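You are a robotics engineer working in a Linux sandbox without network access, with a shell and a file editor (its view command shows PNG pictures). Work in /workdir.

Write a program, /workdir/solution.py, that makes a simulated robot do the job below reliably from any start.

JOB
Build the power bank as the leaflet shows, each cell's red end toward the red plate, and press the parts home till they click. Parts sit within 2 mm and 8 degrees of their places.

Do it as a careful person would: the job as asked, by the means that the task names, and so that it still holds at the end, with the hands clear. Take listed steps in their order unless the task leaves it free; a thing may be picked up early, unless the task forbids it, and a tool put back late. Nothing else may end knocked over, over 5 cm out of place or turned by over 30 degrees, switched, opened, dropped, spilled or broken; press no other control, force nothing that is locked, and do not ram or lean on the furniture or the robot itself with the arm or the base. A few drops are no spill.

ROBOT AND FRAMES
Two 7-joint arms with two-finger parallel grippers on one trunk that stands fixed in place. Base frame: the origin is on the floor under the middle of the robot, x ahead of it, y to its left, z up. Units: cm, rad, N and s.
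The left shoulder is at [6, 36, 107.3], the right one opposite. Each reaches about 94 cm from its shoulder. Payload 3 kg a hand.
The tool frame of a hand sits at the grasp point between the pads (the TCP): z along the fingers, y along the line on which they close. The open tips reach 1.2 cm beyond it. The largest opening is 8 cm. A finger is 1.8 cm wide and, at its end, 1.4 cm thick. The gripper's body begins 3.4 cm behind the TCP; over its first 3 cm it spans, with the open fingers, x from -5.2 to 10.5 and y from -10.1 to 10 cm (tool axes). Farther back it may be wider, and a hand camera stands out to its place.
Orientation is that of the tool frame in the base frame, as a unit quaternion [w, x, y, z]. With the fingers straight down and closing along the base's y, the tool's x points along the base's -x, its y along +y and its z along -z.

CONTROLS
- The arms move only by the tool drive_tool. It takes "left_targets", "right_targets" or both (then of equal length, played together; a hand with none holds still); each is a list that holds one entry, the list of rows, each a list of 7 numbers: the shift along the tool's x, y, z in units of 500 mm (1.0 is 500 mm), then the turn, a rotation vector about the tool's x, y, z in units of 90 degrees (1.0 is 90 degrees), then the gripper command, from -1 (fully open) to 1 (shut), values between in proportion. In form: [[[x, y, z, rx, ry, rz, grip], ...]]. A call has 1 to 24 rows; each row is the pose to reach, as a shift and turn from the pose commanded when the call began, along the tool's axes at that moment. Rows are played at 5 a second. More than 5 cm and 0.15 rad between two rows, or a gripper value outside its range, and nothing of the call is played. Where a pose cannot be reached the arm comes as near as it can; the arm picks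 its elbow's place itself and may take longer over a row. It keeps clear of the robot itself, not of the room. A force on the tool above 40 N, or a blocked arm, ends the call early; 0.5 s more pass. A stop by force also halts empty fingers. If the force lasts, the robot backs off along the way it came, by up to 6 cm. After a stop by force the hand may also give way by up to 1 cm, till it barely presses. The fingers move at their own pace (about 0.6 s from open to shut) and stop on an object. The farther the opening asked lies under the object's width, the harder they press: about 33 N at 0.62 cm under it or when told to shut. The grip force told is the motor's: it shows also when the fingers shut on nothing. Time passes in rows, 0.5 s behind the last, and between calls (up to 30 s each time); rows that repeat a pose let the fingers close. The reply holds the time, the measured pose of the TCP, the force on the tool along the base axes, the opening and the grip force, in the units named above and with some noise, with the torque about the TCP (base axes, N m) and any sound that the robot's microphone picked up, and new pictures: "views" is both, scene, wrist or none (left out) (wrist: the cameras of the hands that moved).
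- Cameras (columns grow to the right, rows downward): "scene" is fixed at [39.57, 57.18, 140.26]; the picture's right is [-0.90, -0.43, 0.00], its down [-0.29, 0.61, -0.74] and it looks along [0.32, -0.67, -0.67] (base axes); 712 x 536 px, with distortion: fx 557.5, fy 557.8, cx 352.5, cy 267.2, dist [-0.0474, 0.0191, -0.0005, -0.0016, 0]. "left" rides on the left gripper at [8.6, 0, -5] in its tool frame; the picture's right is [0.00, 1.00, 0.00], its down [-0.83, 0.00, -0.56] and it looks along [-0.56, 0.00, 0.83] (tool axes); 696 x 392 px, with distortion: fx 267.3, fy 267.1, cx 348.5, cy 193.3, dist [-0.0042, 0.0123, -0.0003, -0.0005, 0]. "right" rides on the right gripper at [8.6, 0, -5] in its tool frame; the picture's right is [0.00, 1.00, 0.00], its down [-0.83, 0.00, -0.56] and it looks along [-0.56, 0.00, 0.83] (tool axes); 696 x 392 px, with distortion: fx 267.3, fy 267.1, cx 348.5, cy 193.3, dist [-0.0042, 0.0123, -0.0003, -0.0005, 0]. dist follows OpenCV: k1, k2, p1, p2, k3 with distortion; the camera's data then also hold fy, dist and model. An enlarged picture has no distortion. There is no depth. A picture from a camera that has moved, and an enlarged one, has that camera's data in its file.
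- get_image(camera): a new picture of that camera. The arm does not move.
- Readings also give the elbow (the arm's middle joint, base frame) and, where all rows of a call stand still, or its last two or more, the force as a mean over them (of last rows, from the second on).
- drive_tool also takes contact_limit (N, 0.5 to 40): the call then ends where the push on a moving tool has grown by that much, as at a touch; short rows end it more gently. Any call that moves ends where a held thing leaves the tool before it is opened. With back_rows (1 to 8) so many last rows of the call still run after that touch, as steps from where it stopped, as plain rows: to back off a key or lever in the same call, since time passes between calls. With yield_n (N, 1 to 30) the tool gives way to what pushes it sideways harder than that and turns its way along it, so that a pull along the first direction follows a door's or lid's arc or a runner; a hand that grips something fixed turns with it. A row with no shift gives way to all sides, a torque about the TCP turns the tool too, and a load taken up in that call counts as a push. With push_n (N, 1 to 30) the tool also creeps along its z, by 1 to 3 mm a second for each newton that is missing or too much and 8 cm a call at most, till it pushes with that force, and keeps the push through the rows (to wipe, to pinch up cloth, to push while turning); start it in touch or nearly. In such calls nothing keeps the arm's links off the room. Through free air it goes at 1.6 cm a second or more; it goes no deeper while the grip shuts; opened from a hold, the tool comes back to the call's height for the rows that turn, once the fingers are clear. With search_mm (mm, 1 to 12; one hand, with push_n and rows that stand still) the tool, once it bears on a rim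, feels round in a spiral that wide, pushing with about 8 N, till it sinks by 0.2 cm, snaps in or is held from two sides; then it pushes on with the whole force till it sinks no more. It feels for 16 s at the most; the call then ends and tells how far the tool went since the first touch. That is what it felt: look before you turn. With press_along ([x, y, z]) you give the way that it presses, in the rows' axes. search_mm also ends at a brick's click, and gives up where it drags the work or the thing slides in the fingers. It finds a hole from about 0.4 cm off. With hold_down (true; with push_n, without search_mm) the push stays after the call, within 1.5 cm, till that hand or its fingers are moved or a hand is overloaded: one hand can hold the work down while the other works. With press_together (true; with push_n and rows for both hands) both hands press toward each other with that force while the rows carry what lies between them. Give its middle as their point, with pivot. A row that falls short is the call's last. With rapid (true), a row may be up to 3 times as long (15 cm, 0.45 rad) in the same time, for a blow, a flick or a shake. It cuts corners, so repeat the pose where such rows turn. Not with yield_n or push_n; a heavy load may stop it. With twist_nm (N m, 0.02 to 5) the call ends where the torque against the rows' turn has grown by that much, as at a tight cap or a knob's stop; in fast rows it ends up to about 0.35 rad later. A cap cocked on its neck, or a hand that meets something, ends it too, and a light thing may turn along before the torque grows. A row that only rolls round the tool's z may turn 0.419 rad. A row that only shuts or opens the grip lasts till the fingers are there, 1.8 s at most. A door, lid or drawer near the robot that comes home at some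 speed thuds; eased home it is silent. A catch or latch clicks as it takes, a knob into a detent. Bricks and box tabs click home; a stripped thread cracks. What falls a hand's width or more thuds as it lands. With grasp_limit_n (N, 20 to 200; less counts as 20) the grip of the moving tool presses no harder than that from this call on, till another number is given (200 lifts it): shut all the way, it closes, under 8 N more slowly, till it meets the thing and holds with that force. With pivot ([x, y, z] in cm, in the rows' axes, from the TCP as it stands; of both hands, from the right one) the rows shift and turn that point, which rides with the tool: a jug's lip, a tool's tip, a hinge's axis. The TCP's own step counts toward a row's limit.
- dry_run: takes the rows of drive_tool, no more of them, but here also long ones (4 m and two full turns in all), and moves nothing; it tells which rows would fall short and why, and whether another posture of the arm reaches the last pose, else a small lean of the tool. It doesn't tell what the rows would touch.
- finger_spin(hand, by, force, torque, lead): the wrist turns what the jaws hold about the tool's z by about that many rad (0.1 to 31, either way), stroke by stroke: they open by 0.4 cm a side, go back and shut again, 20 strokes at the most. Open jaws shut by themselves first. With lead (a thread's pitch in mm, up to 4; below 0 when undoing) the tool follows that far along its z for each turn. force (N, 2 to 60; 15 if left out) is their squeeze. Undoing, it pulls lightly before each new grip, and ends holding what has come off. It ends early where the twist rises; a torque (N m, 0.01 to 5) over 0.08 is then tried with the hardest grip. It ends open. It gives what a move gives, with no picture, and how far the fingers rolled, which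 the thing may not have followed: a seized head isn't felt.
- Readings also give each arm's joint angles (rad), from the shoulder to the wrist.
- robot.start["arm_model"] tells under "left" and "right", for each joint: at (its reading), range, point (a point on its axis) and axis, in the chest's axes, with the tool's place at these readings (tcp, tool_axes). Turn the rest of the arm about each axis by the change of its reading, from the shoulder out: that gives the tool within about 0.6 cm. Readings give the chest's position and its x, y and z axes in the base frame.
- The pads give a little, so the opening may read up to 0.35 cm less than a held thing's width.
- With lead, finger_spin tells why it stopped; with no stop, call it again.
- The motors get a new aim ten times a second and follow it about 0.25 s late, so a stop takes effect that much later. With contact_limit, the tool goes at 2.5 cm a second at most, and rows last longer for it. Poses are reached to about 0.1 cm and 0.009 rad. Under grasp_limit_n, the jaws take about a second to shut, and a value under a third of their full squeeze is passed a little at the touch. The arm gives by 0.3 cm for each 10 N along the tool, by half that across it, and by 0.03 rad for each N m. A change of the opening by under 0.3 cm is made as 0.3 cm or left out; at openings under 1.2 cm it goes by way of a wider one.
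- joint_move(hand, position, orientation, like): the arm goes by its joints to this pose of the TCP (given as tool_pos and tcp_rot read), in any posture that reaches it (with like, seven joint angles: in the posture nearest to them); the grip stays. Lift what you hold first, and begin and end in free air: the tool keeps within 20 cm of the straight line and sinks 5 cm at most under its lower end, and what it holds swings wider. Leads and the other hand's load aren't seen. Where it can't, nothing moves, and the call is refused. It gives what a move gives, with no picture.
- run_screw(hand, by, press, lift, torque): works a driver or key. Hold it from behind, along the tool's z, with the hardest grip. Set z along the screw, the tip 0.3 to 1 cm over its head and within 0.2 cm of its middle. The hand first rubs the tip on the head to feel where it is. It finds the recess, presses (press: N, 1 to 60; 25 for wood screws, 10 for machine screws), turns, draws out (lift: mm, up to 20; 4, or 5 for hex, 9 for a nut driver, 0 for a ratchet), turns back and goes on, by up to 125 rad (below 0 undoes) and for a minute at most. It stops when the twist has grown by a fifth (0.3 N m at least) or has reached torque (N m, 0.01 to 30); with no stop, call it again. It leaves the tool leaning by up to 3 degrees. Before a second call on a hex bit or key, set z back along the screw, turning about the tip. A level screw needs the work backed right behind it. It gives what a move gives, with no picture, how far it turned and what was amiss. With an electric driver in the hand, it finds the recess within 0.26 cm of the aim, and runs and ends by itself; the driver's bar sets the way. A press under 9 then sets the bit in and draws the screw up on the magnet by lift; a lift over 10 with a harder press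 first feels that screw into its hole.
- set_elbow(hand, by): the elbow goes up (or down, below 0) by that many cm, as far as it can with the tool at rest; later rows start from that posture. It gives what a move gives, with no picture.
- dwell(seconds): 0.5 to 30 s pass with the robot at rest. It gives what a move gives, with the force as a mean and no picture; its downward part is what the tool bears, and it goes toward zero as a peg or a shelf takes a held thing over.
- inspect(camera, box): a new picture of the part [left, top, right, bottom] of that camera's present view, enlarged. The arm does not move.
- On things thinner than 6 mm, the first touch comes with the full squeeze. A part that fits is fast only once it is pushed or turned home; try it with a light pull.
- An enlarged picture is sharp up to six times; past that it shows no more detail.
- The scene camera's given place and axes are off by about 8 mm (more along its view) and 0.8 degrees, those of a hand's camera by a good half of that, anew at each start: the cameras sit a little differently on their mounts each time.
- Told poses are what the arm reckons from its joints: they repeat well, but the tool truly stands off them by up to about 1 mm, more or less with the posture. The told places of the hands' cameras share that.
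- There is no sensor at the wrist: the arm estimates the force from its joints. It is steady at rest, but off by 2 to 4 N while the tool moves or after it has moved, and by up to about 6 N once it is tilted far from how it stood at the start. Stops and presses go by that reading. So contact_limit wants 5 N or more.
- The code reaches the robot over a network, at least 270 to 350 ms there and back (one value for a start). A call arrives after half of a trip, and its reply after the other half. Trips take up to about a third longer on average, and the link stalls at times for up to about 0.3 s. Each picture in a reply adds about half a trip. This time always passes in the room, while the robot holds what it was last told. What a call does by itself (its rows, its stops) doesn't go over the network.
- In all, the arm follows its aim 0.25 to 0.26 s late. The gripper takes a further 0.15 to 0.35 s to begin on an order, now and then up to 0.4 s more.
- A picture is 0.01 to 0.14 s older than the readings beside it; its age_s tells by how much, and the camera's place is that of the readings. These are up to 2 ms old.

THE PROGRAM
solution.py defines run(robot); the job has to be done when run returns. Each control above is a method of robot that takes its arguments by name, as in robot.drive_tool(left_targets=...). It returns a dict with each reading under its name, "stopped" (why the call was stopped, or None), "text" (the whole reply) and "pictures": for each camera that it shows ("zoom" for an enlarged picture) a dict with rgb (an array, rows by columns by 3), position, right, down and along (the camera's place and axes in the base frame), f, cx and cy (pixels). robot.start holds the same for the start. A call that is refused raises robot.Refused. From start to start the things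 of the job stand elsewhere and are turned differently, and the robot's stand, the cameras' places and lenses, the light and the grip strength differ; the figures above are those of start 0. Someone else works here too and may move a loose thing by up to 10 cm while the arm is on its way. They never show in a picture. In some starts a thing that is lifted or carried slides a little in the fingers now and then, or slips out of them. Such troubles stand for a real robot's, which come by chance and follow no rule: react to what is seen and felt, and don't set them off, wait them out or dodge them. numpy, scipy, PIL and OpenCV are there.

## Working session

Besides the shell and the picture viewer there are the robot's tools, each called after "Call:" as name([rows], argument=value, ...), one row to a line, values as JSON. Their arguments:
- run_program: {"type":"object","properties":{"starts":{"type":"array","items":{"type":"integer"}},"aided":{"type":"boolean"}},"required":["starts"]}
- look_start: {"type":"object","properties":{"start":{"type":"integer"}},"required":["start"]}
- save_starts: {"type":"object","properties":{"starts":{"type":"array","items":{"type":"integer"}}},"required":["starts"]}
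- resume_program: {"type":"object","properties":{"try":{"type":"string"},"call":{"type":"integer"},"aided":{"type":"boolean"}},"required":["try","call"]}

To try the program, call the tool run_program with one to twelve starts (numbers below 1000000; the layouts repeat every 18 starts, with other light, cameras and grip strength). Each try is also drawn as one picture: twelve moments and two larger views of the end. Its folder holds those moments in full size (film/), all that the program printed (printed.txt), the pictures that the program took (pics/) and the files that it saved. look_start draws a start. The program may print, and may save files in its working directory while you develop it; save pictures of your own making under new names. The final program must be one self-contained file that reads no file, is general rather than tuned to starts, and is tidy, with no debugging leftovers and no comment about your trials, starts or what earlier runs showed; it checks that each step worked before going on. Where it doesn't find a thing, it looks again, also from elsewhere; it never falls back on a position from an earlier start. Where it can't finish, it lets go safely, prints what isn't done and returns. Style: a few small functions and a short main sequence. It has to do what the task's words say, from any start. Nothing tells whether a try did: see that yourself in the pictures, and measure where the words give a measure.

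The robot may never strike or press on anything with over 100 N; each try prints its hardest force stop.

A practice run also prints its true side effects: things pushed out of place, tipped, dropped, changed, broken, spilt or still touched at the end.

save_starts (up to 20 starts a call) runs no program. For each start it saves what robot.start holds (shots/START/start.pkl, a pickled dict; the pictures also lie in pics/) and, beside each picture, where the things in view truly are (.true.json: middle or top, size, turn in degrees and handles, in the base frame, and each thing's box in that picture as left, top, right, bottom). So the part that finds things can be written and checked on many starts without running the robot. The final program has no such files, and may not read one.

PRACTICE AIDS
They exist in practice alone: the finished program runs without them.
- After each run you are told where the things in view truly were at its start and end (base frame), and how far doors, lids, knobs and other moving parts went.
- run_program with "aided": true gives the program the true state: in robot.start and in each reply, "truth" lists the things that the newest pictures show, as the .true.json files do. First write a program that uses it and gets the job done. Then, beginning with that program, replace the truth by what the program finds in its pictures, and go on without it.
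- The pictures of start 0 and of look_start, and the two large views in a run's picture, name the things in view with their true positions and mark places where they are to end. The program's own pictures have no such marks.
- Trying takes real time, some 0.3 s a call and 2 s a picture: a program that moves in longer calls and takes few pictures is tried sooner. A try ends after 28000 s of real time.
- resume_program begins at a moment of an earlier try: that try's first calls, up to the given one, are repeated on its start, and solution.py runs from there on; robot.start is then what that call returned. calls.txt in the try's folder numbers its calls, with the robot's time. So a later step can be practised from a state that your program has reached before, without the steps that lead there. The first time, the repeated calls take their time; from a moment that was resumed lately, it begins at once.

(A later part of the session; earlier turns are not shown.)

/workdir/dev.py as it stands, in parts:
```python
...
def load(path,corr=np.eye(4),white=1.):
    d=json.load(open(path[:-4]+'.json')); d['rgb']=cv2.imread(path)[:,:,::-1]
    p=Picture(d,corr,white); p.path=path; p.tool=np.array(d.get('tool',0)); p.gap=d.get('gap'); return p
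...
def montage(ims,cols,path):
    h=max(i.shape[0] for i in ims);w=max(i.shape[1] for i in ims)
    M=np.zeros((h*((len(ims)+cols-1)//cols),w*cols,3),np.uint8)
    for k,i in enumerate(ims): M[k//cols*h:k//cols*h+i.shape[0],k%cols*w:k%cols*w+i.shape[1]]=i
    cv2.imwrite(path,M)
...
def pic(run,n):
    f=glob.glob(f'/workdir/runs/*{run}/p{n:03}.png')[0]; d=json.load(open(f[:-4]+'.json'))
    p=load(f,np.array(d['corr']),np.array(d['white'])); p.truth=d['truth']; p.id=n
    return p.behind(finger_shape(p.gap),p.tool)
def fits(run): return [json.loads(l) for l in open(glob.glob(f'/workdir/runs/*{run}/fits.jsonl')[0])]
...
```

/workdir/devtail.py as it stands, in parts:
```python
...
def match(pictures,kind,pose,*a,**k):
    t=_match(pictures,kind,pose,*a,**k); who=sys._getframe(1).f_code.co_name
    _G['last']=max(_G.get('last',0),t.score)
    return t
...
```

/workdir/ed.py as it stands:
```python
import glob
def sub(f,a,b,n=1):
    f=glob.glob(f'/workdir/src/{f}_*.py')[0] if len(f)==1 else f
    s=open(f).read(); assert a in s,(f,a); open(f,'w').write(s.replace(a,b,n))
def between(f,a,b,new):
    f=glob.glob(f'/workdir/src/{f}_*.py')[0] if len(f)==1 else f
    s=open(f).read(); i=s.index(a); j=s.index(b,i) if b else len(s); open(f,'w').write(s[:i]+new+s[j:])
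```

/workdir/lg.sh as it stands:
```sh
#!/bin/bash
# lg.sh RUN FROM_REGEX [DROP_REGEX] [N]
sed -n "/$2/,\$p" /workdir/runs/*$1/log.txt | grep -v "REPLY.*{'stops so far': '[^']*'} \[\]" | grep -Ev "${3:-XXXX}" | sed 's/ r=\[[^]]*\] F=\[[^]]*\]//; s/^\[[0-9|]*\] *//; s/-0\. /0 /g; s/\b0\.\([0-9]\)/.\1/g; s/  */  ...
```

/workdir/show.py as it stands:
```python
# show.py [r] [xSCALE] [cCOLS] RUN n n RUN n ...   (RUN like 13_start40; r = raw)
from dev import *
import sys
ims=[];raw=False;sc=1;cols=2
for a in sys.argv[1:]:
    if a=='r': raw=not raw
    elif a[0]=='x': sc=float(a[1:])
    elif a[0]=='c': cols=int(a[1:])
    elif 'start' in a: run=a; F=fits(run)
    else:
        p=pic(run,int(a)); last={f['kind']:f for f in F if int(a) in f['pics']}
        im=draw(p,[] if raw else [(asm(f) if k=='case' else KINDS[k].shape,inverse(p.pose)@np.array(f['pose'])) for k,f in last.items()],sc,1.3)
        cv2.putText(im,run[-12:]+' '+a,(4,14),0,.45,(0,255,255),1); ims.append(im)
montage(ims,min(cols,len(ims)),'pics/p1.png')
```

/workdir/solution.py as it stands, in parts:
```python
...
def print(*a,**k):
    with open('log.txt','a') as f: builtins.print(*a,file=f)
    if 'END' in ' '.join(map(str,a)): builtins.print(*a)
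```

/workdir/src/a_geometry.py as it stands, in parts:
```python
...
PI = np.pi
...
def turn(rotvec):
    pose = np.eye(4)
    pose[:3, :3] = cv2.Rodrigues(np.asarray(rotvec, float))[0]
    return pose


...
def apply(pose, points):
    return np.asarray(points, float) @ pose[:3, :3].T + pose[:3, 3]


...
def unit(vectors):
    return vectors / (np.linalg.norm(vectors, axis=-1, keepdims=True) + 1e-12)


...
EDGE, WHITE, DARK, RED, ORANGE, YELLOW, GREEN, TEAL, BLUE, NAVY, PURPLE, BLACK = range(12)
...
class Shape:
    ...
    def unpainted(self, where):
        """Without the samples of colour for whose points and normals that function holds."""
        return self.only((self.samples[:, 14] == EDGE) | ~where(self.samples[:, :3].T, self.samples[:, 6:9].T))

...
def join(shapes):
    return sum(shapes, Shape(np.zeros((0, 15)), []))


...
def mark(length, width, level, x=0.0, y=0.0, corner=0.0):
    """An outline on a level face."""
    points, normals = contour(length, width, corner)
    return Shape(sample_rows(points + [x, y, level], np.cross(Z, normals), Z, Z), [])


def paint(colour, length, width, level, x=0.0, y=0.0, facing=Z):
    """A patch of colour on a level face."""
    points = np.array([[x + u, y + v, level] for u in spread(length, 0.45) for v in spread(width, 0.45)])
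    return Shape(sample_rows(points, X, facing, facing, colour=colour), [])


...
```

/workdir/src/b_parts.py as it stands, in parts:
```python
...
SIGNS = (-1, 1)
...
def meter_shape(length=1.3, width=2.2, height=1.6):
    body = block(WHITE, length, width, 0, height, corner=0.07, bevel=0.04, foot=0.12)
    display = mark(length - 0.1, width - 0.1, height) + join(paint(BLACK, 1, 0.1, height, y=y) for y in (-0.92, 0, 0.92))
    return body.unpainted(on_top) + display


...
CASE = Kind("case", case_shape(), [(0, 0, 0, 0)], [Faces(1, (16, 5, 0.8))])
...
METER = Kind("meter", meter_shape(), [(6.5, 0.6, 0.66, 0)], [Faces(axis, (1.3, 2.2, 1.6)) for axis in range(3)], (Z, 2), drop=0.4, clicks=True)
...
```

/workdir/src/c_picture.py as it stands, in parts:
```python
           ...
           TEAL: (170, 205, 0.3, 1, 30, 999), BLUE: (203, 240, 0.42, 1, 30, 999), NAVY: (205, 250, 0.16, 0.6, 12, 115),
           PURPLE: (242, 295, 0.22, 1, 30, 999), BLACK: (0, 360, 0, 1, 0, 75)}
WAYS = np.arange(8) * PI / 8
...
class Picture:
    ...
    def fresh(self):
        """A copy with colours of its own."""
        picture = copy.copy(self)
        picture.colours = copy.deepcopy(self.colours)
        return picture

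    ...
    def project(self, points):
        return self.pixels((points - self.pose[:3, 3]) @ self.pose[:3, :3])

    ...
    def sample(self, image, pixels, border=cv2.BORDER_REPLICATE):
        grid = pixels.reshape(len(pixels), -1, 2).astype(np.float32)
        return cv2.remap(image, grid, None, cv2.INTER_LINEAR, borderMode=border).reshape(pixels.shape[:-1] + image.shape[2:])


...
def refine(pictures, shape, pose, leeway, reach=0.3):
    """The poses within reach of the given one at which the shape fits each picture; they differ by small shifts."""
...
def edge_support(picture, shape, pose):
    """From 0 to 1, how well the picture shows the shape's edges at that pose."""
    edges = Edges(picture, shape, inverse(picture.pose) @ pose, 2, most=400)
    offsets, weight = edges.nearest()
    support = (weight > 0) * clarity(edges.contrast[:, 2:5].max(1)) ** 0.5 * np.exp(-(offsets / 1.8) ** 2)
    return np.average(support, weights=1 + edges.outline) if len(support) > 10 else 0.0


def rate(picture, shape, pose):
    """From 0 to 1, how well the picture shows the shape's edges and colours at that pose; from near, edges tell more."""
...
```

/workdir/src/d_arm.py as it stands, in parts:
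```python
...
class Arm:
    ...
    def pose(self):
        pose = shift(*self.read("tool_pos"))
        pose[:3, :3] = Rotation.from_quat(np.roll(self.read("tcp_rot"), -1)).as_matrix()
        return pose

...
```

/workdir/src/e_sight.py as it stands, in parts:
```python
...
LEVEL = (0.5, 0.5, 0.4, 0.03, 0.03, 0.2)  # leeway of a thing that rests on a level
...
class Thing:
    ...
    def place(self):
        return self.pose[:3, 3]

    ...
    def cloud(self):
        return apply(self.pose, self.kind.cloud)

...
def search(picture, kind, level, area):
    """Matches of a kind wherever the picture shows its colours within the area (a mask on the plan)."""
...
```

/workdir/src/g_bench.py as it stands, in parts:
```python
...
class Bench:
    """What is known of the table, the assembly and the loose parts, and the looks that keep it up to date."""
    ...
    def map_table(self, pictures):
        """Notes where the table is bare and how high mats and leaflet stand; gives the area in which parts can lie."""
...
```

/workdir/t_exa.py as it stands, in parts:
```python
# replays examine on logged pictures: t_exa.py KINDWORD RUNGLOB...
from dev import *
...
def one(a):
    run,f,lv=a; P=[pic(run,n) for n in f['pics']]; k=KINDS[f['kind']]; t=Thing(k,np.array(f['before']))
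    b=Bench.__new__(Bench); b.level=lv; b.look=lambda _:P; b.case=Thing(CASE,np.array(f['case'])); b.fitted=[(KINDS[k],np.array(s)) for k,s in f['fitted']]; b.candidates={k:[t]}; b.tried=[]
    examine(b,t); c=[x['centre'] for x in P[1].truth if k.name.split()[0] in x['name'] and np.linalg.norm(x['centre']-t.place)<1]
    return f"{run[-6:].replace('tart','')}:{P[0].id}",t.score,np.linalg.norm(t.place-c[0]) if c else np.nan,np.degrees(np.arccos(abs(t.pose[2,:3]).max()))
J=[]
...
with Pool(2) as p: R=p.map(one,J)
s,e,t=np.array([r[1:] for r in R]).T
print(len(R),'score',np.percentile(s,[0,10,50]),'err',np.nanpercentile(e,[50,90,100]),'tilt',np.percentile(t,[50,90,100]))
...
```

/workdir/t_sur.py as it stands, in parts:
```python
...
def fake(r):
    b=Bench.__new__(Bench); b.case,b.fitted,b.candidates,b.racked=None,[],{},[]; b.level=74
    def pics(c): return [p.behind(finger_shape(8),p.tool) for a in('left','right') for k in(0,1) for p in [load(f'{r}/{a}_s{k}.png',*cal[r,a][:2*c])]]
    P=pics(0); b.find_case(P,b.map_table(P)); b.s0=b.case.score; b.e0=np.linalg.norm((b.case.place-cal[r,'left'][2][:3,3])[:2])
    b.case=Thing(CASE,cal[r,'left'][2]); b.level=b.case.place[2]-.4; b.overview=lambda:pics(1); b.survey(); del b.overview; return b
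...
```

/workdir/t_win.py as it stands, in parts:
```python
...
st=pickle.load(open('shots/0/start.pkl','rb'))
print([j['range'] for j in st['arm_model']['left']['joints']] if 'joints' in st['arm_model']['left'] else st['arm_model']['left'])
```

Call:
run_program(starts=[104,105,91,101,107,108], aided=true)

```text
start 104: the program ran to its end; ended at 2246 s after 905 calls; force stops 0; side effects: none; picture: runs/022_start104/film.png
truly, at the start (base frame, cm): power bank case middle [64.8, 9.9, 74.3], turned -84.0 degrees; minus plate middle [70.2, 34.3, 75.2], turned -84.0 degrees; plus plate middle [70.7, 30.2, 75.2], turned -84.0 degrees; minus plate middle [71.1, 26.0, 75.2], turned -84.0 degrees; cell cradle middle [72.1, 19.5, 74.4], turned -87.0 degrees; lithium cell middle [45.2, 35.3, 75.1], turned 146.0 degrees; lithium cell middle [57.2, 7.9, 74.8], turned -4.0 degrees; cell cradle middle [47.8, 11.6, 74.4], turned 102.0 degrees; lithium cell middle [77.8, 12.5, 74.8], turned 35.0 degrees; lithium cell middle [54.1, 17.2, 74.8], turned -55.0 degrees; control board middle [60.9, -7.4, 75.5], turned -85.0 degrees; cell clamp middle [55.6, 42.2, 74.5], turned -31.0 degrees; cell clamp middle [58.7, -0.7, 74.5], turned -77.0 degrees; charge meter middle [56.9, 3.0, 74.5], turned 5.0 degrees; switch block middle [63.4, 7.9, 74.6], turned -174.0 degrees; power bank lid middle [50.8, -6.7, 74.8], turned -74.0 degrees
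truly, at the end (base frame, cm): power bank case middle [64.1, 9.7, 74.3], turned -85.0 degrees; minus plate middle [64.5, 4.7, 75.0], turned -85.0 degrees; plus plate middle [63.9, 11.5, 75.0], turned -85.0 degrees; minus plate middle [63.3, 18.4, 75.0], turned -85.0 degrees; cell cradle middle [63.6, 14.9, 74.6], turned -85.0 degrees; lithium cell middle [64.7, 15.0, 75.1], turned -85.0 degrees; lithium cell middle [62.6, 14.9, 75.2], turned -85.0 degrees; lithium cell middle [65.3, 8.2, 75.2], turned 95.0 degrees; control board middle [64.7, 2.7, 74.7], turned -85.0 degrees; cell clamp middle [63.7, 14.9, 75.7], turned -85.0 degrees; cell clamp middle [64.2, 8.1, 75.7], turned -85.0 degrees; charge meter middle [65.2, 3.4, 75.5], turned 93.0 degrees; switch block middle [63.3, 3.2, 75.5], turned -86.0 degrees; power bank lid middle [64.1, 9.7, 75.6], turned -85.0 degrees; meter window middle [65.4, 3.3, 76.6], turned -85.0 degrees; button cap middle [63.2, 3.1, 76.6], turned -80.0 degrees
[2246|1978] END fitted 17 MB 478

start 105: the program ran to its end; ended at 2370 s after 1007 calls; force stops 0; side effects: none; picture: runs/022_start105/film.png
truly, at the start (base frame, cm): power bank case middle [67.3, 0.5, 75.2], turned -93.0 degrees; minus plate middle [76.6, 23.7, 76.1], turned -93.0 degrees; plus plate middle [76.3, 19.5, 76.1], turned -93.0 degrees; minus plate middle [76.1, 15.3, 76.1], turned -93.0 degrees; cell cradle middle [81.5, 1.1, 75.3], turned -43.0 degrees; lithium cell middle [65.5, 33.5, 75.7], turned 28.0 degrees; lithium cell middle [55.2, 15.8, 76.1], turned 111.0 degrees; cell cradle middle [57.9, 4.9, 75.3], turned 133.0 degrees; lithium cell middle [53.0, 25.7, 76.1], turned -47.0 degrees; lithium cell middle [50.3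, 7.5, 75.7], turned 41.0 degrees; control board middle [66.6, -17.0, 76.4], turned -84.0 degrees; cell clamp middle [74.6, 6.8, 75.3], turned -119.0 degrees; cell clamp middle [74.4, -6.5, 75.3], turned 173.0 degrees; charge meter middle [69.6, 14.5, 75.8], turned -111.0 degrees; switch block middle [55.9, 8.2, 75.3], turned 178.0 degrees; power bank lid middle [52.7, -10.4, 75.7], turned -102.0 degrees
truly, at the end (base frame, cm): power bank case middle [67.2, 0.4, 75.2], turned -92.0 degrees; minus plate middle [67.1, -4.7, 75.9], turned -92.0 degrees; plus plate middle [67.3, 2.2, 75.9], turned -92.0 degrees; minus plate middle [67.5, 9.0, 75.9], turned -92.0 degrees; cell cradle middle [67.2, -1.2, 75.5], turned -92.0 degrees; lithium cell middle [66.1, -1.2, 76.0], turned 88.0 degrees; lithium cell middle [68.3, -1.4, 76.0], turned 89.0 degrees; cell cradle middle [67.4, 5.6, 75.5], turned 88.0 degrees; lithium cell middle [66.3, 5.7, 76.0], turned -92.0 degrees; lithium cell middle [68.5, 5.6, 76.0], turned -92.0 degrees; control board middle [67.0, -6.8, 75.5], turned -92.0 degrees; cell clamp middle [67.2, -1.2, 76.6], turned -88.0 degrees; cell clamp middle [67.4, 5.6, 76.6], turned -92.0 degrees; charge meter middle [67.6, -6.1, 76.2], turned 90.0 degrees; switch block middle [65.7, -6.1, 76.2], turned 87.0 degrees; power bank lid middle [67.2, 0.4, 76.5], turned -92.0 degrees
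[2370|2150] END fitted 17 MB 454

start 91: the program ran to its end; ended at 1279 s after 610 calls; force stops 0; side effects: none; picture: runs/022_start91/film.png
truly, at the start (base frame, cm): power bank case middle [69.6, -3.8, 73.7], turned -92.0 degrees; minus plate middle [79.2, 20.3, 74.6], turned -96.0 degrees; plus plate middle [78.8, 16.2, 74.6], turned -96.0 degrees; minus plate middle [78.3, 12.0, 74.6], turned -96.0 degrees; cell cradle middle [60.8, -0.2, 73.8], turned -16.0 degrees; lithium cell middle [77.1, 0.7, 74.2], turned -78.0 degrees; lithium cell middle [80.7, 32.5, 74.2], turned -105.0 degrees; cell cradle middle [53.5, -0.7, 73.8], turned 177.0 degrees; lithium cell middle [56.3, 29.5, 74.2], turned 18.0 degrees; lithium cell middle [65.3, 28.8, 74.2], turned -99.0 degrees; control board middle [61.9, -19.0, 74.9], turned -93.0 degrees; cell clamp middle [84.9, 8.6, 73.8], turned 179.0 degrees; cell clamp middle [79.4, -10.9, 73.8], turned 14.0 degrees; charge meter middle [51.2, 6.5, 73.9], turned -176.0 degrees; switch block middle [62.0, -6.2, 73.8], turned 85.0 degrees; power bank lid middle [49.4, -17.8, 74.2], turned 89.0 degrees
truly, at the end (base frame, cm): power bank case middle [69.3, -3.9, 73.7], turned -90.0 degrees; minus plate middle [69.4, -9.0, 74.4], turned -90.0 degrees; plus plate middle [69.3, -2.1, 74.4], turned -90.0 degrees; minus plate middle [69.3, 4.8, 74.4], turned -89.0 degrees; cell cradle middle [69.3, 1.3, 74.0], turned -90.0 degrees; lithium cell middle [70.5, -5.6, 74.5], turned 90.0 degrees; lithium cell middle [70.4, 1.3, 74.5], turned -89.0 degrees; cell cradle middle [69.4, -5.6, 74.0], turned -89.0 degrees; lithium cell middle [68.2, 1.3, 74.5], turned -90.0 degrees; lithium cell middle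 [68.3, -5.5, 74.5], turned 90.0 degrees; control board middle [61.9, -19.0, 74.9], turned -93.0 degrees; cell clamp middle [84.9, 8.6, 73.8], turned 179.0 degrees; cell clamp middle [69.3, 1.3, 75.1], turned 92.0 degrees; charge meter middle [51.2, 6.5, 73.9], turned -176.0 degrees; switch block middle [62.0, -6.2, 73.8], turned 85.0 degrees; power bank lid middle [49.4, -17.8, 74.2], turned 89.0 degrees
[1279|1151] END fitted 10 MB 420

start 101: the program ran to its end; ended at 1732 s after 740 calls; force stops 1, the hardest at 40 N; side effects: none; picture: runs/022_start101/film.png
truly, at the start (base frame, cm): power bank case middle [69.1, -1.4, 75.1], turned -85.0 degrees; minus plate middle [74.8, 24.0, 76.1], turned -86.0 degrees; plus plate middle [75.1, 19.9, 76.1], turned -86.0 degrees; minus plate middle [75.4, 15.7, 76.1], turned -86.0 degrees; cell cradle middle [72.9, 36.1, 75.3], turned -49.0 degrees; lithium cell middle [60.5, 16.9, 76.1], turned 64.0 degrees; lithium cell middle [51.9, -1.3, 75.7], turned 132.0 degrees; cell cradle middle [60.6, -3.4, 75.3], turned -153.0 degrees; lithium cell middle [57.4, 26.3, 75.9], turned 49.0 degrees; lithium cell middle [85.4, 25.6, 75.7], turned 13.0 degrees; control board middle [66.7, -18.0, 76.4], turned -89.0 degrees; cell clamp middle [78.9, 2.5, 75.3], turned -173.0 degrees; cell clamp middle [60.0, 4.5, 75.3], turned -86.0 degrees; charge meter middle [61.7, -10.2, 75.4], turned 167.0 degrees; switch block middle [79.8, -24.5, 75.6], turned 43.0 degrees; power bank lid middle [54.8, -18.9, 75.7], turned -87.0 degrees
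truly, at the end (base frame, cm): power bank case middle [69.6, -1.5, 75.1], turned -86.0 degrees; minus plate middle [69.9, -6.5, 75.9], turned -86.0 degrees; plus plate middle [69.4, 0.3, 75.9], turned -86.0 degrees; minus plate middle [68.9, 7.1, 75.9], turned -86.0 degrees; cell cradle middle [69.7, -3.2, 75.5], turned -86.0 degrees; lithium cell middle [70.7, -3.1, 76.0], turned 94.0 degrees; lithium cell middle [68.1, 3.6, 76.0], turned -86.0 degrees; cell cradle middle [69.2, 3.7, 75.5], turned -86.0 degrees; lithium cell middle [70.2, 3.8, 76.0], turned -86.0 degrees; lithium cell middle [68.6, -3.2, 76.0], turned 94.0 degrees; control board middle [70.1, -8.7, 75.5], turned -86.0 degrees; cell clamp middle [69.2, 3.7, 76.6], turned 94.0 degrees; cell clamp middle [69.7, -3.1, 76.6], turned -86.0 degrees; charge meter middle [70.7, -8.0, 76.2], turned 93.0 degrees; switch block middle [68.8, -8.1, 76.2], turned 95.0 degrees; power bank lid middle [69.6, -1.5, 76.5], turned -86.0 degrees
[1731|1558] END fitted 17 MB 394

start 107: the program ran to its end; ended at 1708 s after 711 calls; force stops 0; side effects: none; picture: runs/022_start107/film.png
truly, at the start (base frame, cm): power bank case middle [68.5, 0.4, 75.2], turned -79.0 degrees; minus plate middle [76.5, 23.6, 76.1], turned -83.0 degrees; plus plate middle [77.0, 19.5, 76.1], turned -83.0 degrees; minus plate middle [77.5, 15.3, 76.1], turned -83.0 degrees; cell cradle middle [59.3, 3.1, 75.3], turned -84.0 degrees; lithium cell middle [49.5, 5.1, 75.7], turned 37.0 degrees; lithium cell middle [66.5, 35.3, 75.7], turned 76.0 degrees; cell cradle middle [79.3, 8.1, 75.3], turned 148.0 degrees; lithium cell middle [57.1, 29.5, 75.7], turned -48.0 degrees; lithium cell middle [85.2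, 30.2, 75.7], turned 142.0 degrees; control board middle [70.0, -17.9, 76.4], turned -86.0 degrees; cell clamp middle [80.3, -2.1, 75.3], turned 15.0 degrees; cell clamp middle [75.8, -6.4, 75.3], turned 7.0 degrees; charge meter middle [54.4, -0.3, 75.4], turned 102.0 degrees; switch block middle [68.6, 5.5, 75.5], turned -8.0 degrees; power bank lid middle [55.5, -14.4, 75.7], turned -93.0 degrees
truly, at the end (base frame, cm): power bank case middle [68.5, 0.4, 75.2], turned -80.0 degrees; minus plate middle [69.4, -4.7, 75.9], turned -80.0 degrees; plus plate middle [68.2, 2.2, 75.9], turned -80.0 degrees; minus plate middle [67.0, 8.9, 75.9], turned -80.0 degrees; cell cradle middle [67.6, 5.5, 75.5], turned -80.0 degrees; lithium cell middle [68.7, 5.7, 76.0], turned -80.0 degrees; lithium cell middle [67.7, -1.4, 76.0], turned 100.0 degrees; cell cradle middle [68.8, -1.2, 75.5], turned 100.0 degrees; lithium cell middle [66.5, 5.4, 76.0], turned -80.0 degrees; lithium cell middle [69.8, -1.1, 76.0], turned 100.0 degrees; control board middle [69.8, -6.7, 75.5], turned -80.0 degrees; cell clamp middle [67.6, 5.5, 76.6], turned 100.0 degrees; cell clamp middle [68.8, -1.2, 76.6], turned 101.0 degrees; charge meter middle [70.3, -5.9, 76.2], turned 100.0 degrees; switch block middle [68.4, -6.2, 76.2], turned -81.0 degrees; power bank lid middle [68.5, 0.4, 76.5], turned -80.0 degrees
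[1708|1549] END fitted 17 MB 420

start 108: the program ran to its end; ended at 3071 s after 1280 calls; force stops 0; side effects: none; picture: runs/022_start108/film.png
truly, at the start (base frame, cm): power bank case middle [68.9, -12.4, 74.7], turned -95.0 degrees; minus plate middle [79.3, 13.7, 75.7], turned -96.0 degrees; plus plate middle [78.9, 9.6, 75.7], turned -96.0 degrees; minus plate middle [78.4, 5.4, 75.7], turned -96.0 degrees; cell cradle middle [80.3, -15.5, 74.9], turned 29.0 degrees; lithium cell middle [60.9, 25.6, 75.2], turned -127.0 degrees; lithium cell middle [53.8, 2.7, 75.2], turned 166.0 degrees; cell cradle middle [60.3, -14.8, 74.9], turned -79.0 degrees; lithium cell middle [88.8, 11.8, 75.2], turned 21.0 degrees; lithium cell middle [62.3, -2.2, 75.2], turned 29.0 degrees; control board middle [68.5, -27.6, 76.0], turned -98.0 degrees; cell clamp middle [85.8, -5.2, 74.9], turned 86.0 degrees; cell clamp middle [79.5, -3.6, 74.9], turned -156.0 degrees; charge meter middle [84.3, -33.5, 75.2], turned -8.0 degrees; switch block middle [82.4, -37.1, 75.2], turned -114.0 degrees; power bank lid middle [50.6, -21.0, 75.2], turned -108.0 degrees
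truly, at the end (base frame, cm): power bank case middle [69.1, -12.3, 74.7], turned -95.0 degrees; minus plate middle [68.6, -17.4, 75.5], turned -95.0 degrees; plus plate middle [69.3, -10.6, 75.5], turned -95.0 degrees; minus plate middle [69.8, -3.7, 75.5], turned -95.0 degrees; cell cradle middle [68.9, -14.0, 75.1], turned 85.0 degrees; lithium cell middle [70.0, -14.0, 75.6], turned 85.0 degrees; lithium cell middle [70.6, -7.2, 75.6], turned -95.0 degrees; cell cradle middle [69.6, -7.1, 75.1], turned -95.0 degrees; lithium cell middle [67.9, -13.8, 75.6], turned 85.0 degrees; lithium cell middle [68.5, -7.0, 75.6], turned -96.0 degrees; control board middle [68.4, -19.5, 75.1], turned -95.0 degrees; cell clamp middle [68.9, -14.0, 76.2], turned 85.0 degrees; cell clamp middle [69.5, -7.1, 76.2], turned -95.0 degrees; charge meter middle [69.1, -18.9, 75.8], turned 87.0 degrees; switch block middle [67.2, -18.7, 75.8], turned 83.0 degrees; power bank lid middle [69.1, -12.3, 76.0], turned -95.0 degrees
[3070|2670] END fitted 17 MB 470
```

```bash
cd /workdir && python3 an.py 022_ | sed 's/ arm was stopped: stopped in row//; s/(left hand)://; s/(right hand)://' | cut -c1-330
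```

```text
022_start101 
  minu3#164: lower@.54; 
  cell7#318: held p67 d.27 r0 e.15; 
  clam10#429: OFFSET .16 p[93]; 
  swit12#499: >swi.00; >swi.97; 
  mete13#569: >met.97; 
  lid14#626: track p135 s.21 d.4; track p136 s.17 d.2; track p137 s.21 d.1; track p138 s.16 d.2; 
  wind16#703: [1731|1558] END fitted 17 MB 394
022_start104 
  crad0#60: >swi.87; track p21 s.83 d.5; 
  cell8#356: pick p76 s.00 d.1; !!cell is not where it was; 
  cell8#386: held p85 d.01 r0 e.21; 
  clam10#458: held p100 d.19 r1 e.26; 
  mete13#567: >met.92; >met-.38; >met.92; >met-.38; >met.92; >met-.38; >met.92; >met-.38; !!meter is not in its seat; 
  mete13#727: examine p150 s.26 d1.6; examine p152 s.18 d1.7; >met.97; 
  lid14#791: track p171 s.15 d.2; track p172 s.12 d.0; track p173 s.21 d.1; track p174 s.16 d.1; 
  wind16#864: [2246|1978] END fitted 17 MB 478
022_start105 
  minu2#132: held p33 d.13 r0 e.26; OFFSET .17 p[35]; 
  minu3#167: lower@.48; 
  cell7#314: pick p66 s.00 d.1; !!cell is not where it was; 
  clam9#415: lower@.28; lower@.24; lower@.23; 
  swit12#528: >swi.97; !!left arm fell short; 
  swit12#571: >swi.92; !!left arm fell short; 
  swit12#612: >swi.97; !!left arm fell short; 
  swit12#668: held p137 d.08 r0 e.20; held p138 d.02 r0 e.22; 
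  mete13#709: >met.92; lower@.24; lower@.25; lower@.24; !!left arm fell short; 
  mete13#756: >met.97; !!left arm fell short; 
  mete13#812: !!left arm fell short; 
  lid14#894: track p181 s.23 d.3; track p182 s.16 d.1; track p183 s.23 d.1; track p184 s.15 d.1; 
  wind16#968: [2370|2150] END fitted 17 MB 454
022_start107 
  crad0#60: >swi.92; 
  mete13#549: >met.92; 
  lid14#601: track p132 s.17 d.1; track p133 s.11 d.1; track p134 s.18 d.1; track p135 s.16 d.1; 
  wind16#675: [1708|1549] END fitted 17 MB 420
022_start108 !!case was not found; 
  crad1#117: held p29 d.47 r2 e.10; 
  minu3#185: lower@.61; 
  cell6#301: !!left arm fell short; 
  cell7#379: !!left arm fell short; 
  cell7#421: examine p82 s.28 d3.2; examine p84 s.37 d1.7; !!right camera cannot get near enough; 
  cell7#453: !!left arm fell short; 
  cell7#481: !!left arm fell short; 
  cell7#523: !!left arm fell short; 
  cell7#564: !!left arm fell short; 
  clam10#748: held p145 d.06 r0 e.21; 
  swit12#820: >swi.97; held p164 d.26 r0 e.18; 
  mete13#877: >met.00; >met.92; >met-.26; >met.97; >met-.26; >met.97; >met-.26; >met.97; !!meter is not in its seat; 
  mete13#1032: examine p198 s.52 d2.0; >met.00; pick p200 s.51 d.4; pick@.86; !!something is in way of meter; 
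  mete13#1064: examine p205 s.58 d2.2; >met.00; pick p207 s.20 d.1; !!meter is not where it was; 
  mete13#1097: >met-.26; >met.97; 
  lid14#1169: track p232 s.21 d.1; track p233 s.12 d.2; track p234 s.28 d.1; track p235 s.16 d.1; 
  wind16#1244: [3070|2670] END fitted 17 MB 470
022_start91 
  plus4#202: lower@.48; 
  clam10#438: !!right camera cannot get near enough; 
  clam10#462: !!right camera cannot get near enough; 
  clam10#486: !!right camera cannot get near enough; 
  clam10#510: !!right camera cannot get near enough; 
  clam10#534: !!right camera cannot get near enough; 
  clam10#558: !!right camera cannot get near enough; 
  clam10#582: !!right camera cannot get near enough; 
  clam10#606: !!right camera cannot get near enough; !!1 x clamp, 1 x board, 1 x switch, 1 x meter, 1 x lid, 1 x button, 1 x windo; [1279|1151] END fitted 10 MB 420
```

```bash
cd /workdir && ./lg.sh 22_start104 "PART meter" "feel|SURVEY|pick" 7; ./lg.sh 22_start108 "PART meter" "feel|SURVEY|pick" 9; grep -h -B2 "fell short" runs/022_start10[58]/log.txt | grep -v "Trying\|^--" | cut -c1-110 | head -12; python3 show.py x0.45 c4 22_start104 124 125 126 127 22_start108 172 173 175 176; head -c 600 runs/022_start105/calls.txt
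```

```text
PART meter 13 call 567
examine(.78) up=[-1. .01 0] meter p[122, 123] s=.79 dw=[.16 .07 -.12] r=[179.8 -.1 .1] true_err=[-.04 0 .01]
plan meter at [56.86 3. 74.51] none (.0s)
plan meter at [56.86 3. 74.51] left cost=6.6 w=2.2 g=[-1.02 0 .42] pitch=[-23. 45.] drop=.0 goal=[55.5 10.5 74.91] up=.92 (.7s)
examine(.79) up=[0 0. -1.] meter p[125, 126] s=.72 dw=[-.08 -.46 -.24] r=[175.9 4.8 34.7] true_err=[.02 -.06 .02]
plan meter at [55.42 10.04 74.72] none (.0s)
plan meter at [55.42 10.04 74.72] left cost=23.8 w=1.3 g=[0 -.8 -.8] pitch=[45. -23.] drop=.0 goal=[55.5 10.5 75.25] up=-.38 (1.6s)
PART meter 13 call 877
examine(.64) up=[-.98 .22 -.01] meter p[170, 171] s=.73 dw=[.12 .18 .23] r=[176.6 -19.4 1.4] true_err=[.1 0. .02]
plan meter at [84.4 -33.5 75.22] none (.0s)
plan meter at [84.4 -33.5 75.22] right cost=21.0 w=1.6 g=[-1.06 .61 0] pitch=[-17. -30.] drop=.0 goal=[60. -8. 75.] up=.00 (.1s)
examine(.73) up=[-1. .02 -.01] meter p[173, 174] s=.83 dw=[-.04 -.13 -.06] r=[-179.8 1.4 -.8] true_err=[.06 .07 -.01]
plan meter at [59.96 -8.13 74.99] none (.0s)
plan meter at [59.96 -8.13 74.99] right cost=8.2 w=2.2 g=[-1.45 0 .28] pitch=[-23. 45.] drop=.0 goal=[60. -19.25 75.34] up=.92 (.5s)
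examine(.83) up=[.01 -.01 -1.] meter p[176, 177] s=.69 dw=[.05 .29 -.23] r=[3.9 158.2 0.] true_err=[.05 .04 .06]
plan meter at [60.05 -18.96 75.16] none (.0s)
[1250|1142]    REPLY 541 None {'left hand out of reach, approached as far as the arm can': 'row 17 (row 17: jo
[1261|1150]   feel lower #545 from [-0.02 -0.15  1.41] end [0.01 0.02 0.06] r=[ 0.2 -0.2  0. ] F=[ 1.4 -0.1 -1
[1341|1214]    REPLY 583 None {'left hand out of reach, approached as far as the arm can': 'row 15 (row 15: jo
[1350|1221]   feel lower #586 from [-0.05 -0.08  1.43] end [-0.04 -0.04  0.08] r=[ 0.1 -0.1  0.1] F=[-0.7  0.2
[1474|1315]    REPLY 640 None {'left hand out of reach, approached as far as the arm can': 'row 14 (row 14: jo
[1483|1321]   feel lower #643 from [-0.01  0.06  1.44] end [ 0.02 -0.02  0.02] r=[-0.1  0.1  0.3] F=[-1.  -0.4
[1688|1489]   feel lower #728 from [0.05 0.03 0.24] end [0.04 0.02 0.25] r=[-0.1  0.1  0.1] F=[ 0.7 -0.3 -1.3]
[1694|1495]   feel lower #730 from [ 0.09 -0.    0.25] end [0.02 0.06 0.24] r=[-0.1 -0.2  0.1] F=[ 1.2  1.  -1
[1827|1606]    REPLY 784 None {'left hand out of reach, approached as far as the arm can': 'row 13 (row 13: jo
[1836|1613]   feel lower #787 from [ 0.01 -0.02  1.48] end [-0.02 -0.02  0.06] r=[-0.  -0.1  0.3] F=[ 1.  -0.2
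[1921|1692]    REPLY 825 None {'left hand out of reach, approached as far as the arm can': 'row 1 (row 1: join
[1930|1699]   feel lower #828 from [-0.    0.1   1.47] end [-0.03  0.01  0.03] r=[-0.1 -0.2 -0.3] F=[ 1.3 -1.1
1 0.2 s get_image
2 0.7 s get_image
3 3.9 s drive_tool
4 6.8 s drive_tool
5 7.1 s inspect
6 7.6 s inspect
7 8.1 s inspect
8 8.5 s inspect
9 11.8 s drive_tool
10 12.1 s inspect
11 12.6 s inspect
12 13.1 s inspect
13 13.6 s inspect
14 17.1 s drive_tool
15 20.7 s drive_tool
16 21.0 s inspect
17 21.5 s inspect
18 22.0 s inspect
19 22.5 s inspect
20 25.5 s drive_tool
21 25.9 s inspect
22 26.4 s inspect
23 27.0 s inspect
24 27.5 s inspect
25 35.0 s drive_tool
26 35.4 s inspect
27 38.9 s drive_tool
28 39.3 s inspect
29 41.9 s drive_tool
30 43.9 s drive_tool
31 44.2 s inspect
32 49.1 s drive_tool
33 5
```

View /workdir/pics/p1.png

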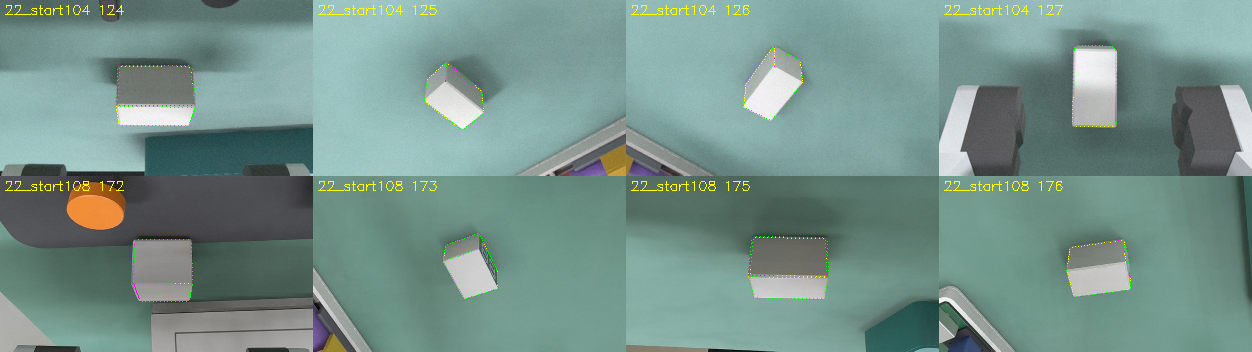

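```bash
cd /workdir && grep -h "out of reach" runs/022_start10[58]/log.txt | sed "s/.*can': //" | cut -c1-170 | head -4; grep -h "out of reach" runs/022_start10[58]/log.txt | grep -o "joint [0-9]*[^;,)]*" | sort | uniq -c; cat > t1.py <<'EOF'
from dev import *
ims=[]
def face(p,T,z):
    u=np.stack(np.meshgrid(np.arange(-.8,.8,.0125),np.arange(-1.25,1.25,.0125),z,indexing='ij'),-1)[:,:,0]
    im=p.sample(p.rgb,p.project(apply(T,u))); c=unit(p.pose[:3,3]-T[:3,3])@T[:3,2]*np.sign(z)
    o=np.ascontiguousarray(im.clip(0,255).astype(np.uint8)[:,:,::-1]); cv2.putText(o,f'{p.id} {c:.2f} {np.median(im[30:-30,30:-30].max(2)):.0f}',(2,10),0,.4,(0,255,255),1); return o
for run,ns in (('22_start104',(122,123,128,129)),('22_start108',(170,171,173,174)),('22_start107',None),('22_start101',None)):
    F=[f for f in fits(run) if f['kind']=='meter' and f['tag'][:4]=='exam']
    for f in F if ns else F[-1:]:
        for n in f['pics']:
            if not ns or n in ns:
                p=pic(run,n); T=np.array(f['pose']); ims.append(face(p,T,.8*np.sign((p.pose[:3,3]-T[:3,3])@T[:3,2])))
montage(ims,6,'pics/p1.png')
g=ims[-1][:,:,1].astype(float); print(np.round((np.flatnonzero(np.diff(g[:,55:70].mean(1)>80))+.5)*.0125-.8,2),np.round((np.flatnonzero(np.diff(g[42:50].mean(0)>80))+.5)*.0125-1.25,2))
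EOF
python3 t1.py
```

```text
'row 17 (row 17: joint 1, 2 at its end (1 is at the shoulder); short by 0.4 cm and 0.052 rad)'} []
'row 15 (row 15: joint 1, 2 at its end (1 is at the shoulder); short by 1.2 cm and 0.122 rad)'} []
'row 14 (row 14: joint 1, 2 at its end (1 is at the shoulder); short by 0.5 cm and 0.017 rad)'} []
'row 14 (row 14: joint 1 at its end (1 is at the shoulder); short by 1.4 cm and 0.105 rad)'} []
     13 joint 1
      2 joint 1 at its end (1 is at the shoulder
[-0.61 -0.47 -0.36 -0.06  0.04  0.34  0.44  0.59  0.67] [-1.11 -1.06 -0.81 -0.69 -0.22 -0.09  0.12  0.23  0.71  0.82  1.07]
```

View /workdir/pics/p1.png

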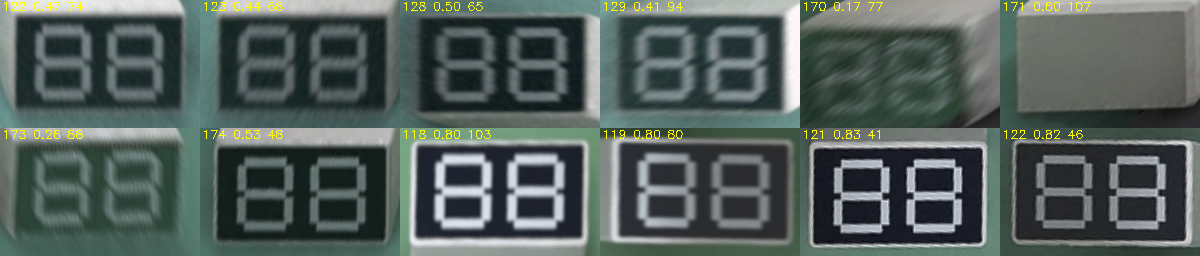

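```bash
cd /workdir && python3 - <<'EOF'
import pickle,glob
from ed import *
s=pickle.load(open(sorted(glob.glob('shots/*/start.pkl'))[0],'rb'))
for a in('left','right'):
    m=s['arm_model'][a]; J=m['joints'] if isinstance(m,dict) and 'joints' in m else m
    print(a,[j['range'] for j in J])
sub('t_exa.py',"np.degrees(np.arccos(abs(t.pose[2,:3]).max()))","np.degrees(np.arccos(abs(t.pose[2,:3]).max())),match(P,k,t.pose@turn(PI*Y),LEVEL).score,t.pose[:3,2]@np.array(f['pose'])[:3,2]")
sub('t_exa.py',"s,e,t=np.array([r[1:] for r in R]).T","s,e,t,fl,same=np.array([r[1:] for r in R]).T\nif 'meter' in sys.argv[1]: print('margin',' '.join(f'{r[0]}={r[1]-r[4]:.2f}' for r in sorted(R,key=lambda r:r[1]-r[4])[:9]),'changed',(same<0).sum())")
sub('b','''    display = mark(length - 0.1, width - 0.1, height) + join(paint(BLACK, 1, 0.1, height, y=y) for y in (-0.92, 0, 0.92))
    return body.unpainted(on_top) + display
''','''    digits = join(mark(0.92, 0.71, height, y=0.465 * k, corner=0.12) for k in SIGNS)
    glass = join(paint(BLACK, 1, 0.1, height, y=y) for y in (-0.92, 0, 0.92))
    underside = join([paint(WHITE, length - 0.3, width - 0.3, 0, facing=-Z)] * 3)  # stressed, to tell it from the display
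    return body.unpainted(on_top) + digits + glass + underside
''')
sub('c','BLACK: (0, 360, 0, 1, 0, 75)','BLACK: (0, 360, 0, 1, 0, 95)')
EOF
python3 t_exa.py meter 019_ 020_ 022_ 2>&1 | tail -3; python3 t_sur.py 2>&1 | grep -o "^[0-9]* \|mete [^ ]*\|[a-z]* [0-9/]*!!" | tr '\n' ' '; ./lg.sh 22_start108 "." "feel" 3; python3 show.py r x0.3 c2 22_start108 1 3
```

```text
73 score [0.165 0.683 0.821] err [0.09  0.137 0.189] tilt [ 0.692  1.27  12.582]
art104:152=0.17/nan art104:150=0.26/nan art108:82=0.28/nan art108:84=0.37/nan art108:198=0.52/nan
                                            Trying again: the case was not found
SURVEY p 18 level 74.35 case [68.81 -12.27 74.75] lid .89@50,-21 | cell .88@62,-2 .87@61,26 .75@54,3 .73@89,12 | cradle .91@60,-15 .86@80,-15 .40@89,53 | board .76@68,-27
PART cradle 0 call 85Traceback (most recent call last):
  File "<stdin>", line 6, in <module>
TypeError: string indices must be integers, not 'str'
```

View /workdir/pics/p1.png

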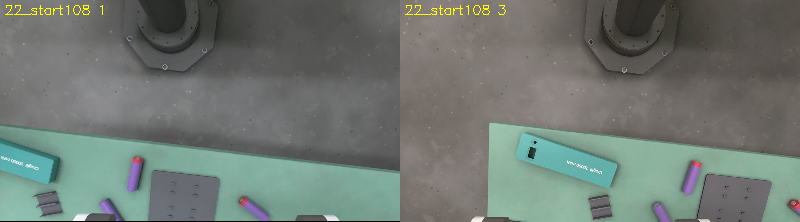

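```bash
cd /workdir && python3 - <<'EOF'
import pickle,glob
from ed import *
sub('t_sur.py','b.level=74','b.level=74; b.tried=[]')
sub('t_exa.py',"np.degrees(np.arccos(abs(t.pose[2,:3]).max()))","np.degrees(np.arccos(abs(t.pose[2,:3]).max())),match(P,k,t.pose@turn(PI*Y),LEVEL).score,t.pose[:3,2]@np.array(f['pose'])[:3,2]")
sub('t_exa.py',"s,e,t=np.array([r[1:] for r in R]).T","s,e,t,fl,same=np.array([r[1:] for r in R]).T\nif 'meter' in sys.argv[1]: print('margin',' '.join(f'{r[0]}={r[1]-r[4]:.2f}' for r in sorted(R,key=lambda r:r[1]-r[4])[:9]),'changed',(same<0).sum())")
sub('b','''    display = mark(length - 0.1, width - 0.1, height) + join(paint(BLACK, 1, 0.1, height, y=y) for y in (-0.92, 0, 0.92))
    return body.unpainted(on_top) + display
''','''    digits = join(mark(0.92, 0.71, height, y=0.465 * k, corner=0.12) for k in SIGNS)
    glass = join(paint(BLACK, 1, 0.1, height, y=y) for y in (-0.92, 0, 0.92))
    underside = join([paint(WHITE, length - 0.3, width - 0.3, 0, facing=-Z)] * 3)  # stressed, to tell it from the display
    return body.unpainted(on_top) + digits + glass + underside
''')
sub('c','BLACK: (0, 360, 0, 1, 0, 75)','BLACK: (0, 360, 0, 1, 0, 95)')
s=pickle.load(open(sorted(glob.glob('shots/*/start.pkl'))[0],'rb'))
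for a in('left','right'): print({k:v for k,v in s['arm_model'][a].items() if a=='left' or k=='range'})
EOF
python3 t_exa.py meter 019_ 020_ 022_ 2>&1 | tail -3; python3 t_sur.py 2>&1 | grep -o "^[0-9]* \|mete [^ ]*\|[a-z]* [0-9/]*!!" | tr '\n' ' '; cat > t1.py <<'EOF'
from dev import *
b=Bench.__new__(Bench); b.level=74
P=[pic('22_start108',n) for n in(1,2,3,4)]; area=b.map_table(P); print(b.leaflet.min(0),b.leaflet.max(0),area[int((69-22)*4),int((56-12.4)*4)])
for p in P: print([(round(t.score,2),t.place.round()) for t in search(p.fresh(),CASE,74,area) if t.score>0])
EOF
python3 t1.py
```

```text
{'at': [0.36006, -0.06964, 0.09495, 2.19493, 0.00768, 1.01596, 0.45134], 'range': [[-2.86234, 2.86234], [-1.72788, 1.72788], [-2.86234, 2.86234], [0.10472, 3.03687], [-2.86234, 2.86234], [-0.57596, 3.12414], [-3.64774, 2.07694]], 'point': [[6.0, 36.0, 0.0], [6.0, 36.0, 0.0], [3.94, 36.77, 31.52], [11.33, 33.16, 32.09], [44.6, 16.99, 18.88], [44.6, 16.99, 18.88], [52.52, 13.15, 8.18]], 'axis': [[0.0, 0.0, -1.0], [0.3524, 0.9359, 0.0], [0.0651, -0.0245, -0.9976], [0.4393, 0.8983, 0.0066], [-0.7651, 0.3703, 0.5267], [0.4357, 0.9001, 0.0001], [-0.0001, -0.0001, 1.0]], 'slides': [False, False, False, False, False, False, False], 'tcp': [52.52, 13.15, -1.82], 'tool_axes': [[-1.0, -0.0005, -0.0001], [-0.0005, 1.0, 0.0001], [0.0001, 0.0001, -1.0]]}
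{'range': [[-2.86234, 2.86234], [-1.72788, 1.72788], [-2.86234, 2.86234], [0.10472, 3.03687], [-2.86234, 2.86234], [-0.57596, 3.12414], [-3.64774, 2.07694]]}
margin art104:157=-0.10 art104:152=-0.05 art104:140=0.00 85:122=0.00 art108:185=0.00 art108:191=0.01 art104:128=0.01 art104:150=0.01 art108:215=0.01 changed 9
73 score [0.165 0.68  0.802] err [0.092 0.142 0.192] tilt [ 0.639  1.369 12.582]
art104:152=0.17/nan art104:150=0.28/nan art108:82=0.30/nan art108:84=0.36/nan art108:198=0.53/nan
38  mete 86/36 39  mete 80/56 41  mete 92/37 40  mete 90/46 42  mete 91/33 43  mete 94/38 44  mete 86/59 45  mete 91/37 46  mete 90/41 47  mete 94/31 49  mete 79/39 48  mete 71/62 50  mete 91/63 52  mete 80/35 51  mete 75/56 53  mete 86/34 54  mete 66/64 55  mete 86/33 [ 63.    -40.     74.071] [ 80.     -3.    100.529] False
[]
[(np.float64(0.22), array([ 68., -13.,  75.]))]
[]
[]
```

```bash
cd /workdir && cat > t1.py <<'EOF'
from dev import *
for run,n in (('22_start104',128),('22_start104',157),('22_start108',185),('19_start85',122)):
    f=[f for f in fits(run) if f['pics'][0]==n and f['tag'][:4]=='exam']
    if not f: continue
    P=[pic(run,n),pic(run,n+1)]
    for fl in(0,PI):
        Q=refine(P,METER.shape,np.array(f[0]['pose'])@turn(fl*Y),LEVEL)
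        print(n,Q[0][2,:3].round(1),[f"cos{unit(p.pose[:3,3]-q[:3,3])@q[:3,2]:.2f} e{edge_support(p,METER.shape,q):.2f} r{rate(p,METER.shape,q):.2f} {np.median(p.sample(p.rgb,p.project(apply(q,paint(1,1,2,-.8).cloud()))),0).round()}" for p,q in zip(P,Q)])
EOF
python3 t1.py; python3 show.py r x0.4 c2 22_start108 2 4
```

```text
128 [-0.  1. -0.] ['cos-0.50 e0.91 r0.70 [50. 62. 63.]', 'cos-0.41 e0.92 r0.80 [79. 93. 94.]']
128 [0. 1. 0.] ['cos0.51 e0.77 r0.77 [205. 206. 204.]', 'cos0.41 e0.75 r0.74 [260. 246. 248.]']
157 [ 0. -0.  1.] ['cos0.82 e0.67 r0.53 [114. 124. 117.]', 'cos0.83 e0.82 r0.82 [129. 137. 133.]']
157 [-0. -0. -1.] ['cos-0.82 e0.79 r0.79 [256. 244. 248.]', 'cos-0.83 e0.95 r0.80 [80. 83. 86.]']
185 [-1.  0. -0.] ['cos-0.17 e0.92 r0.92 [70. 93. 81.]', 'cos-0.56 e0.91 r0.74 [60. 72. 70.]']
185 [1. 0. 0.] ['cos0.16 e0.83 r0.83 [183. 181. 179.]', 'cos0.56 e0.75 r0.75 [167. 166. 162.]']
```

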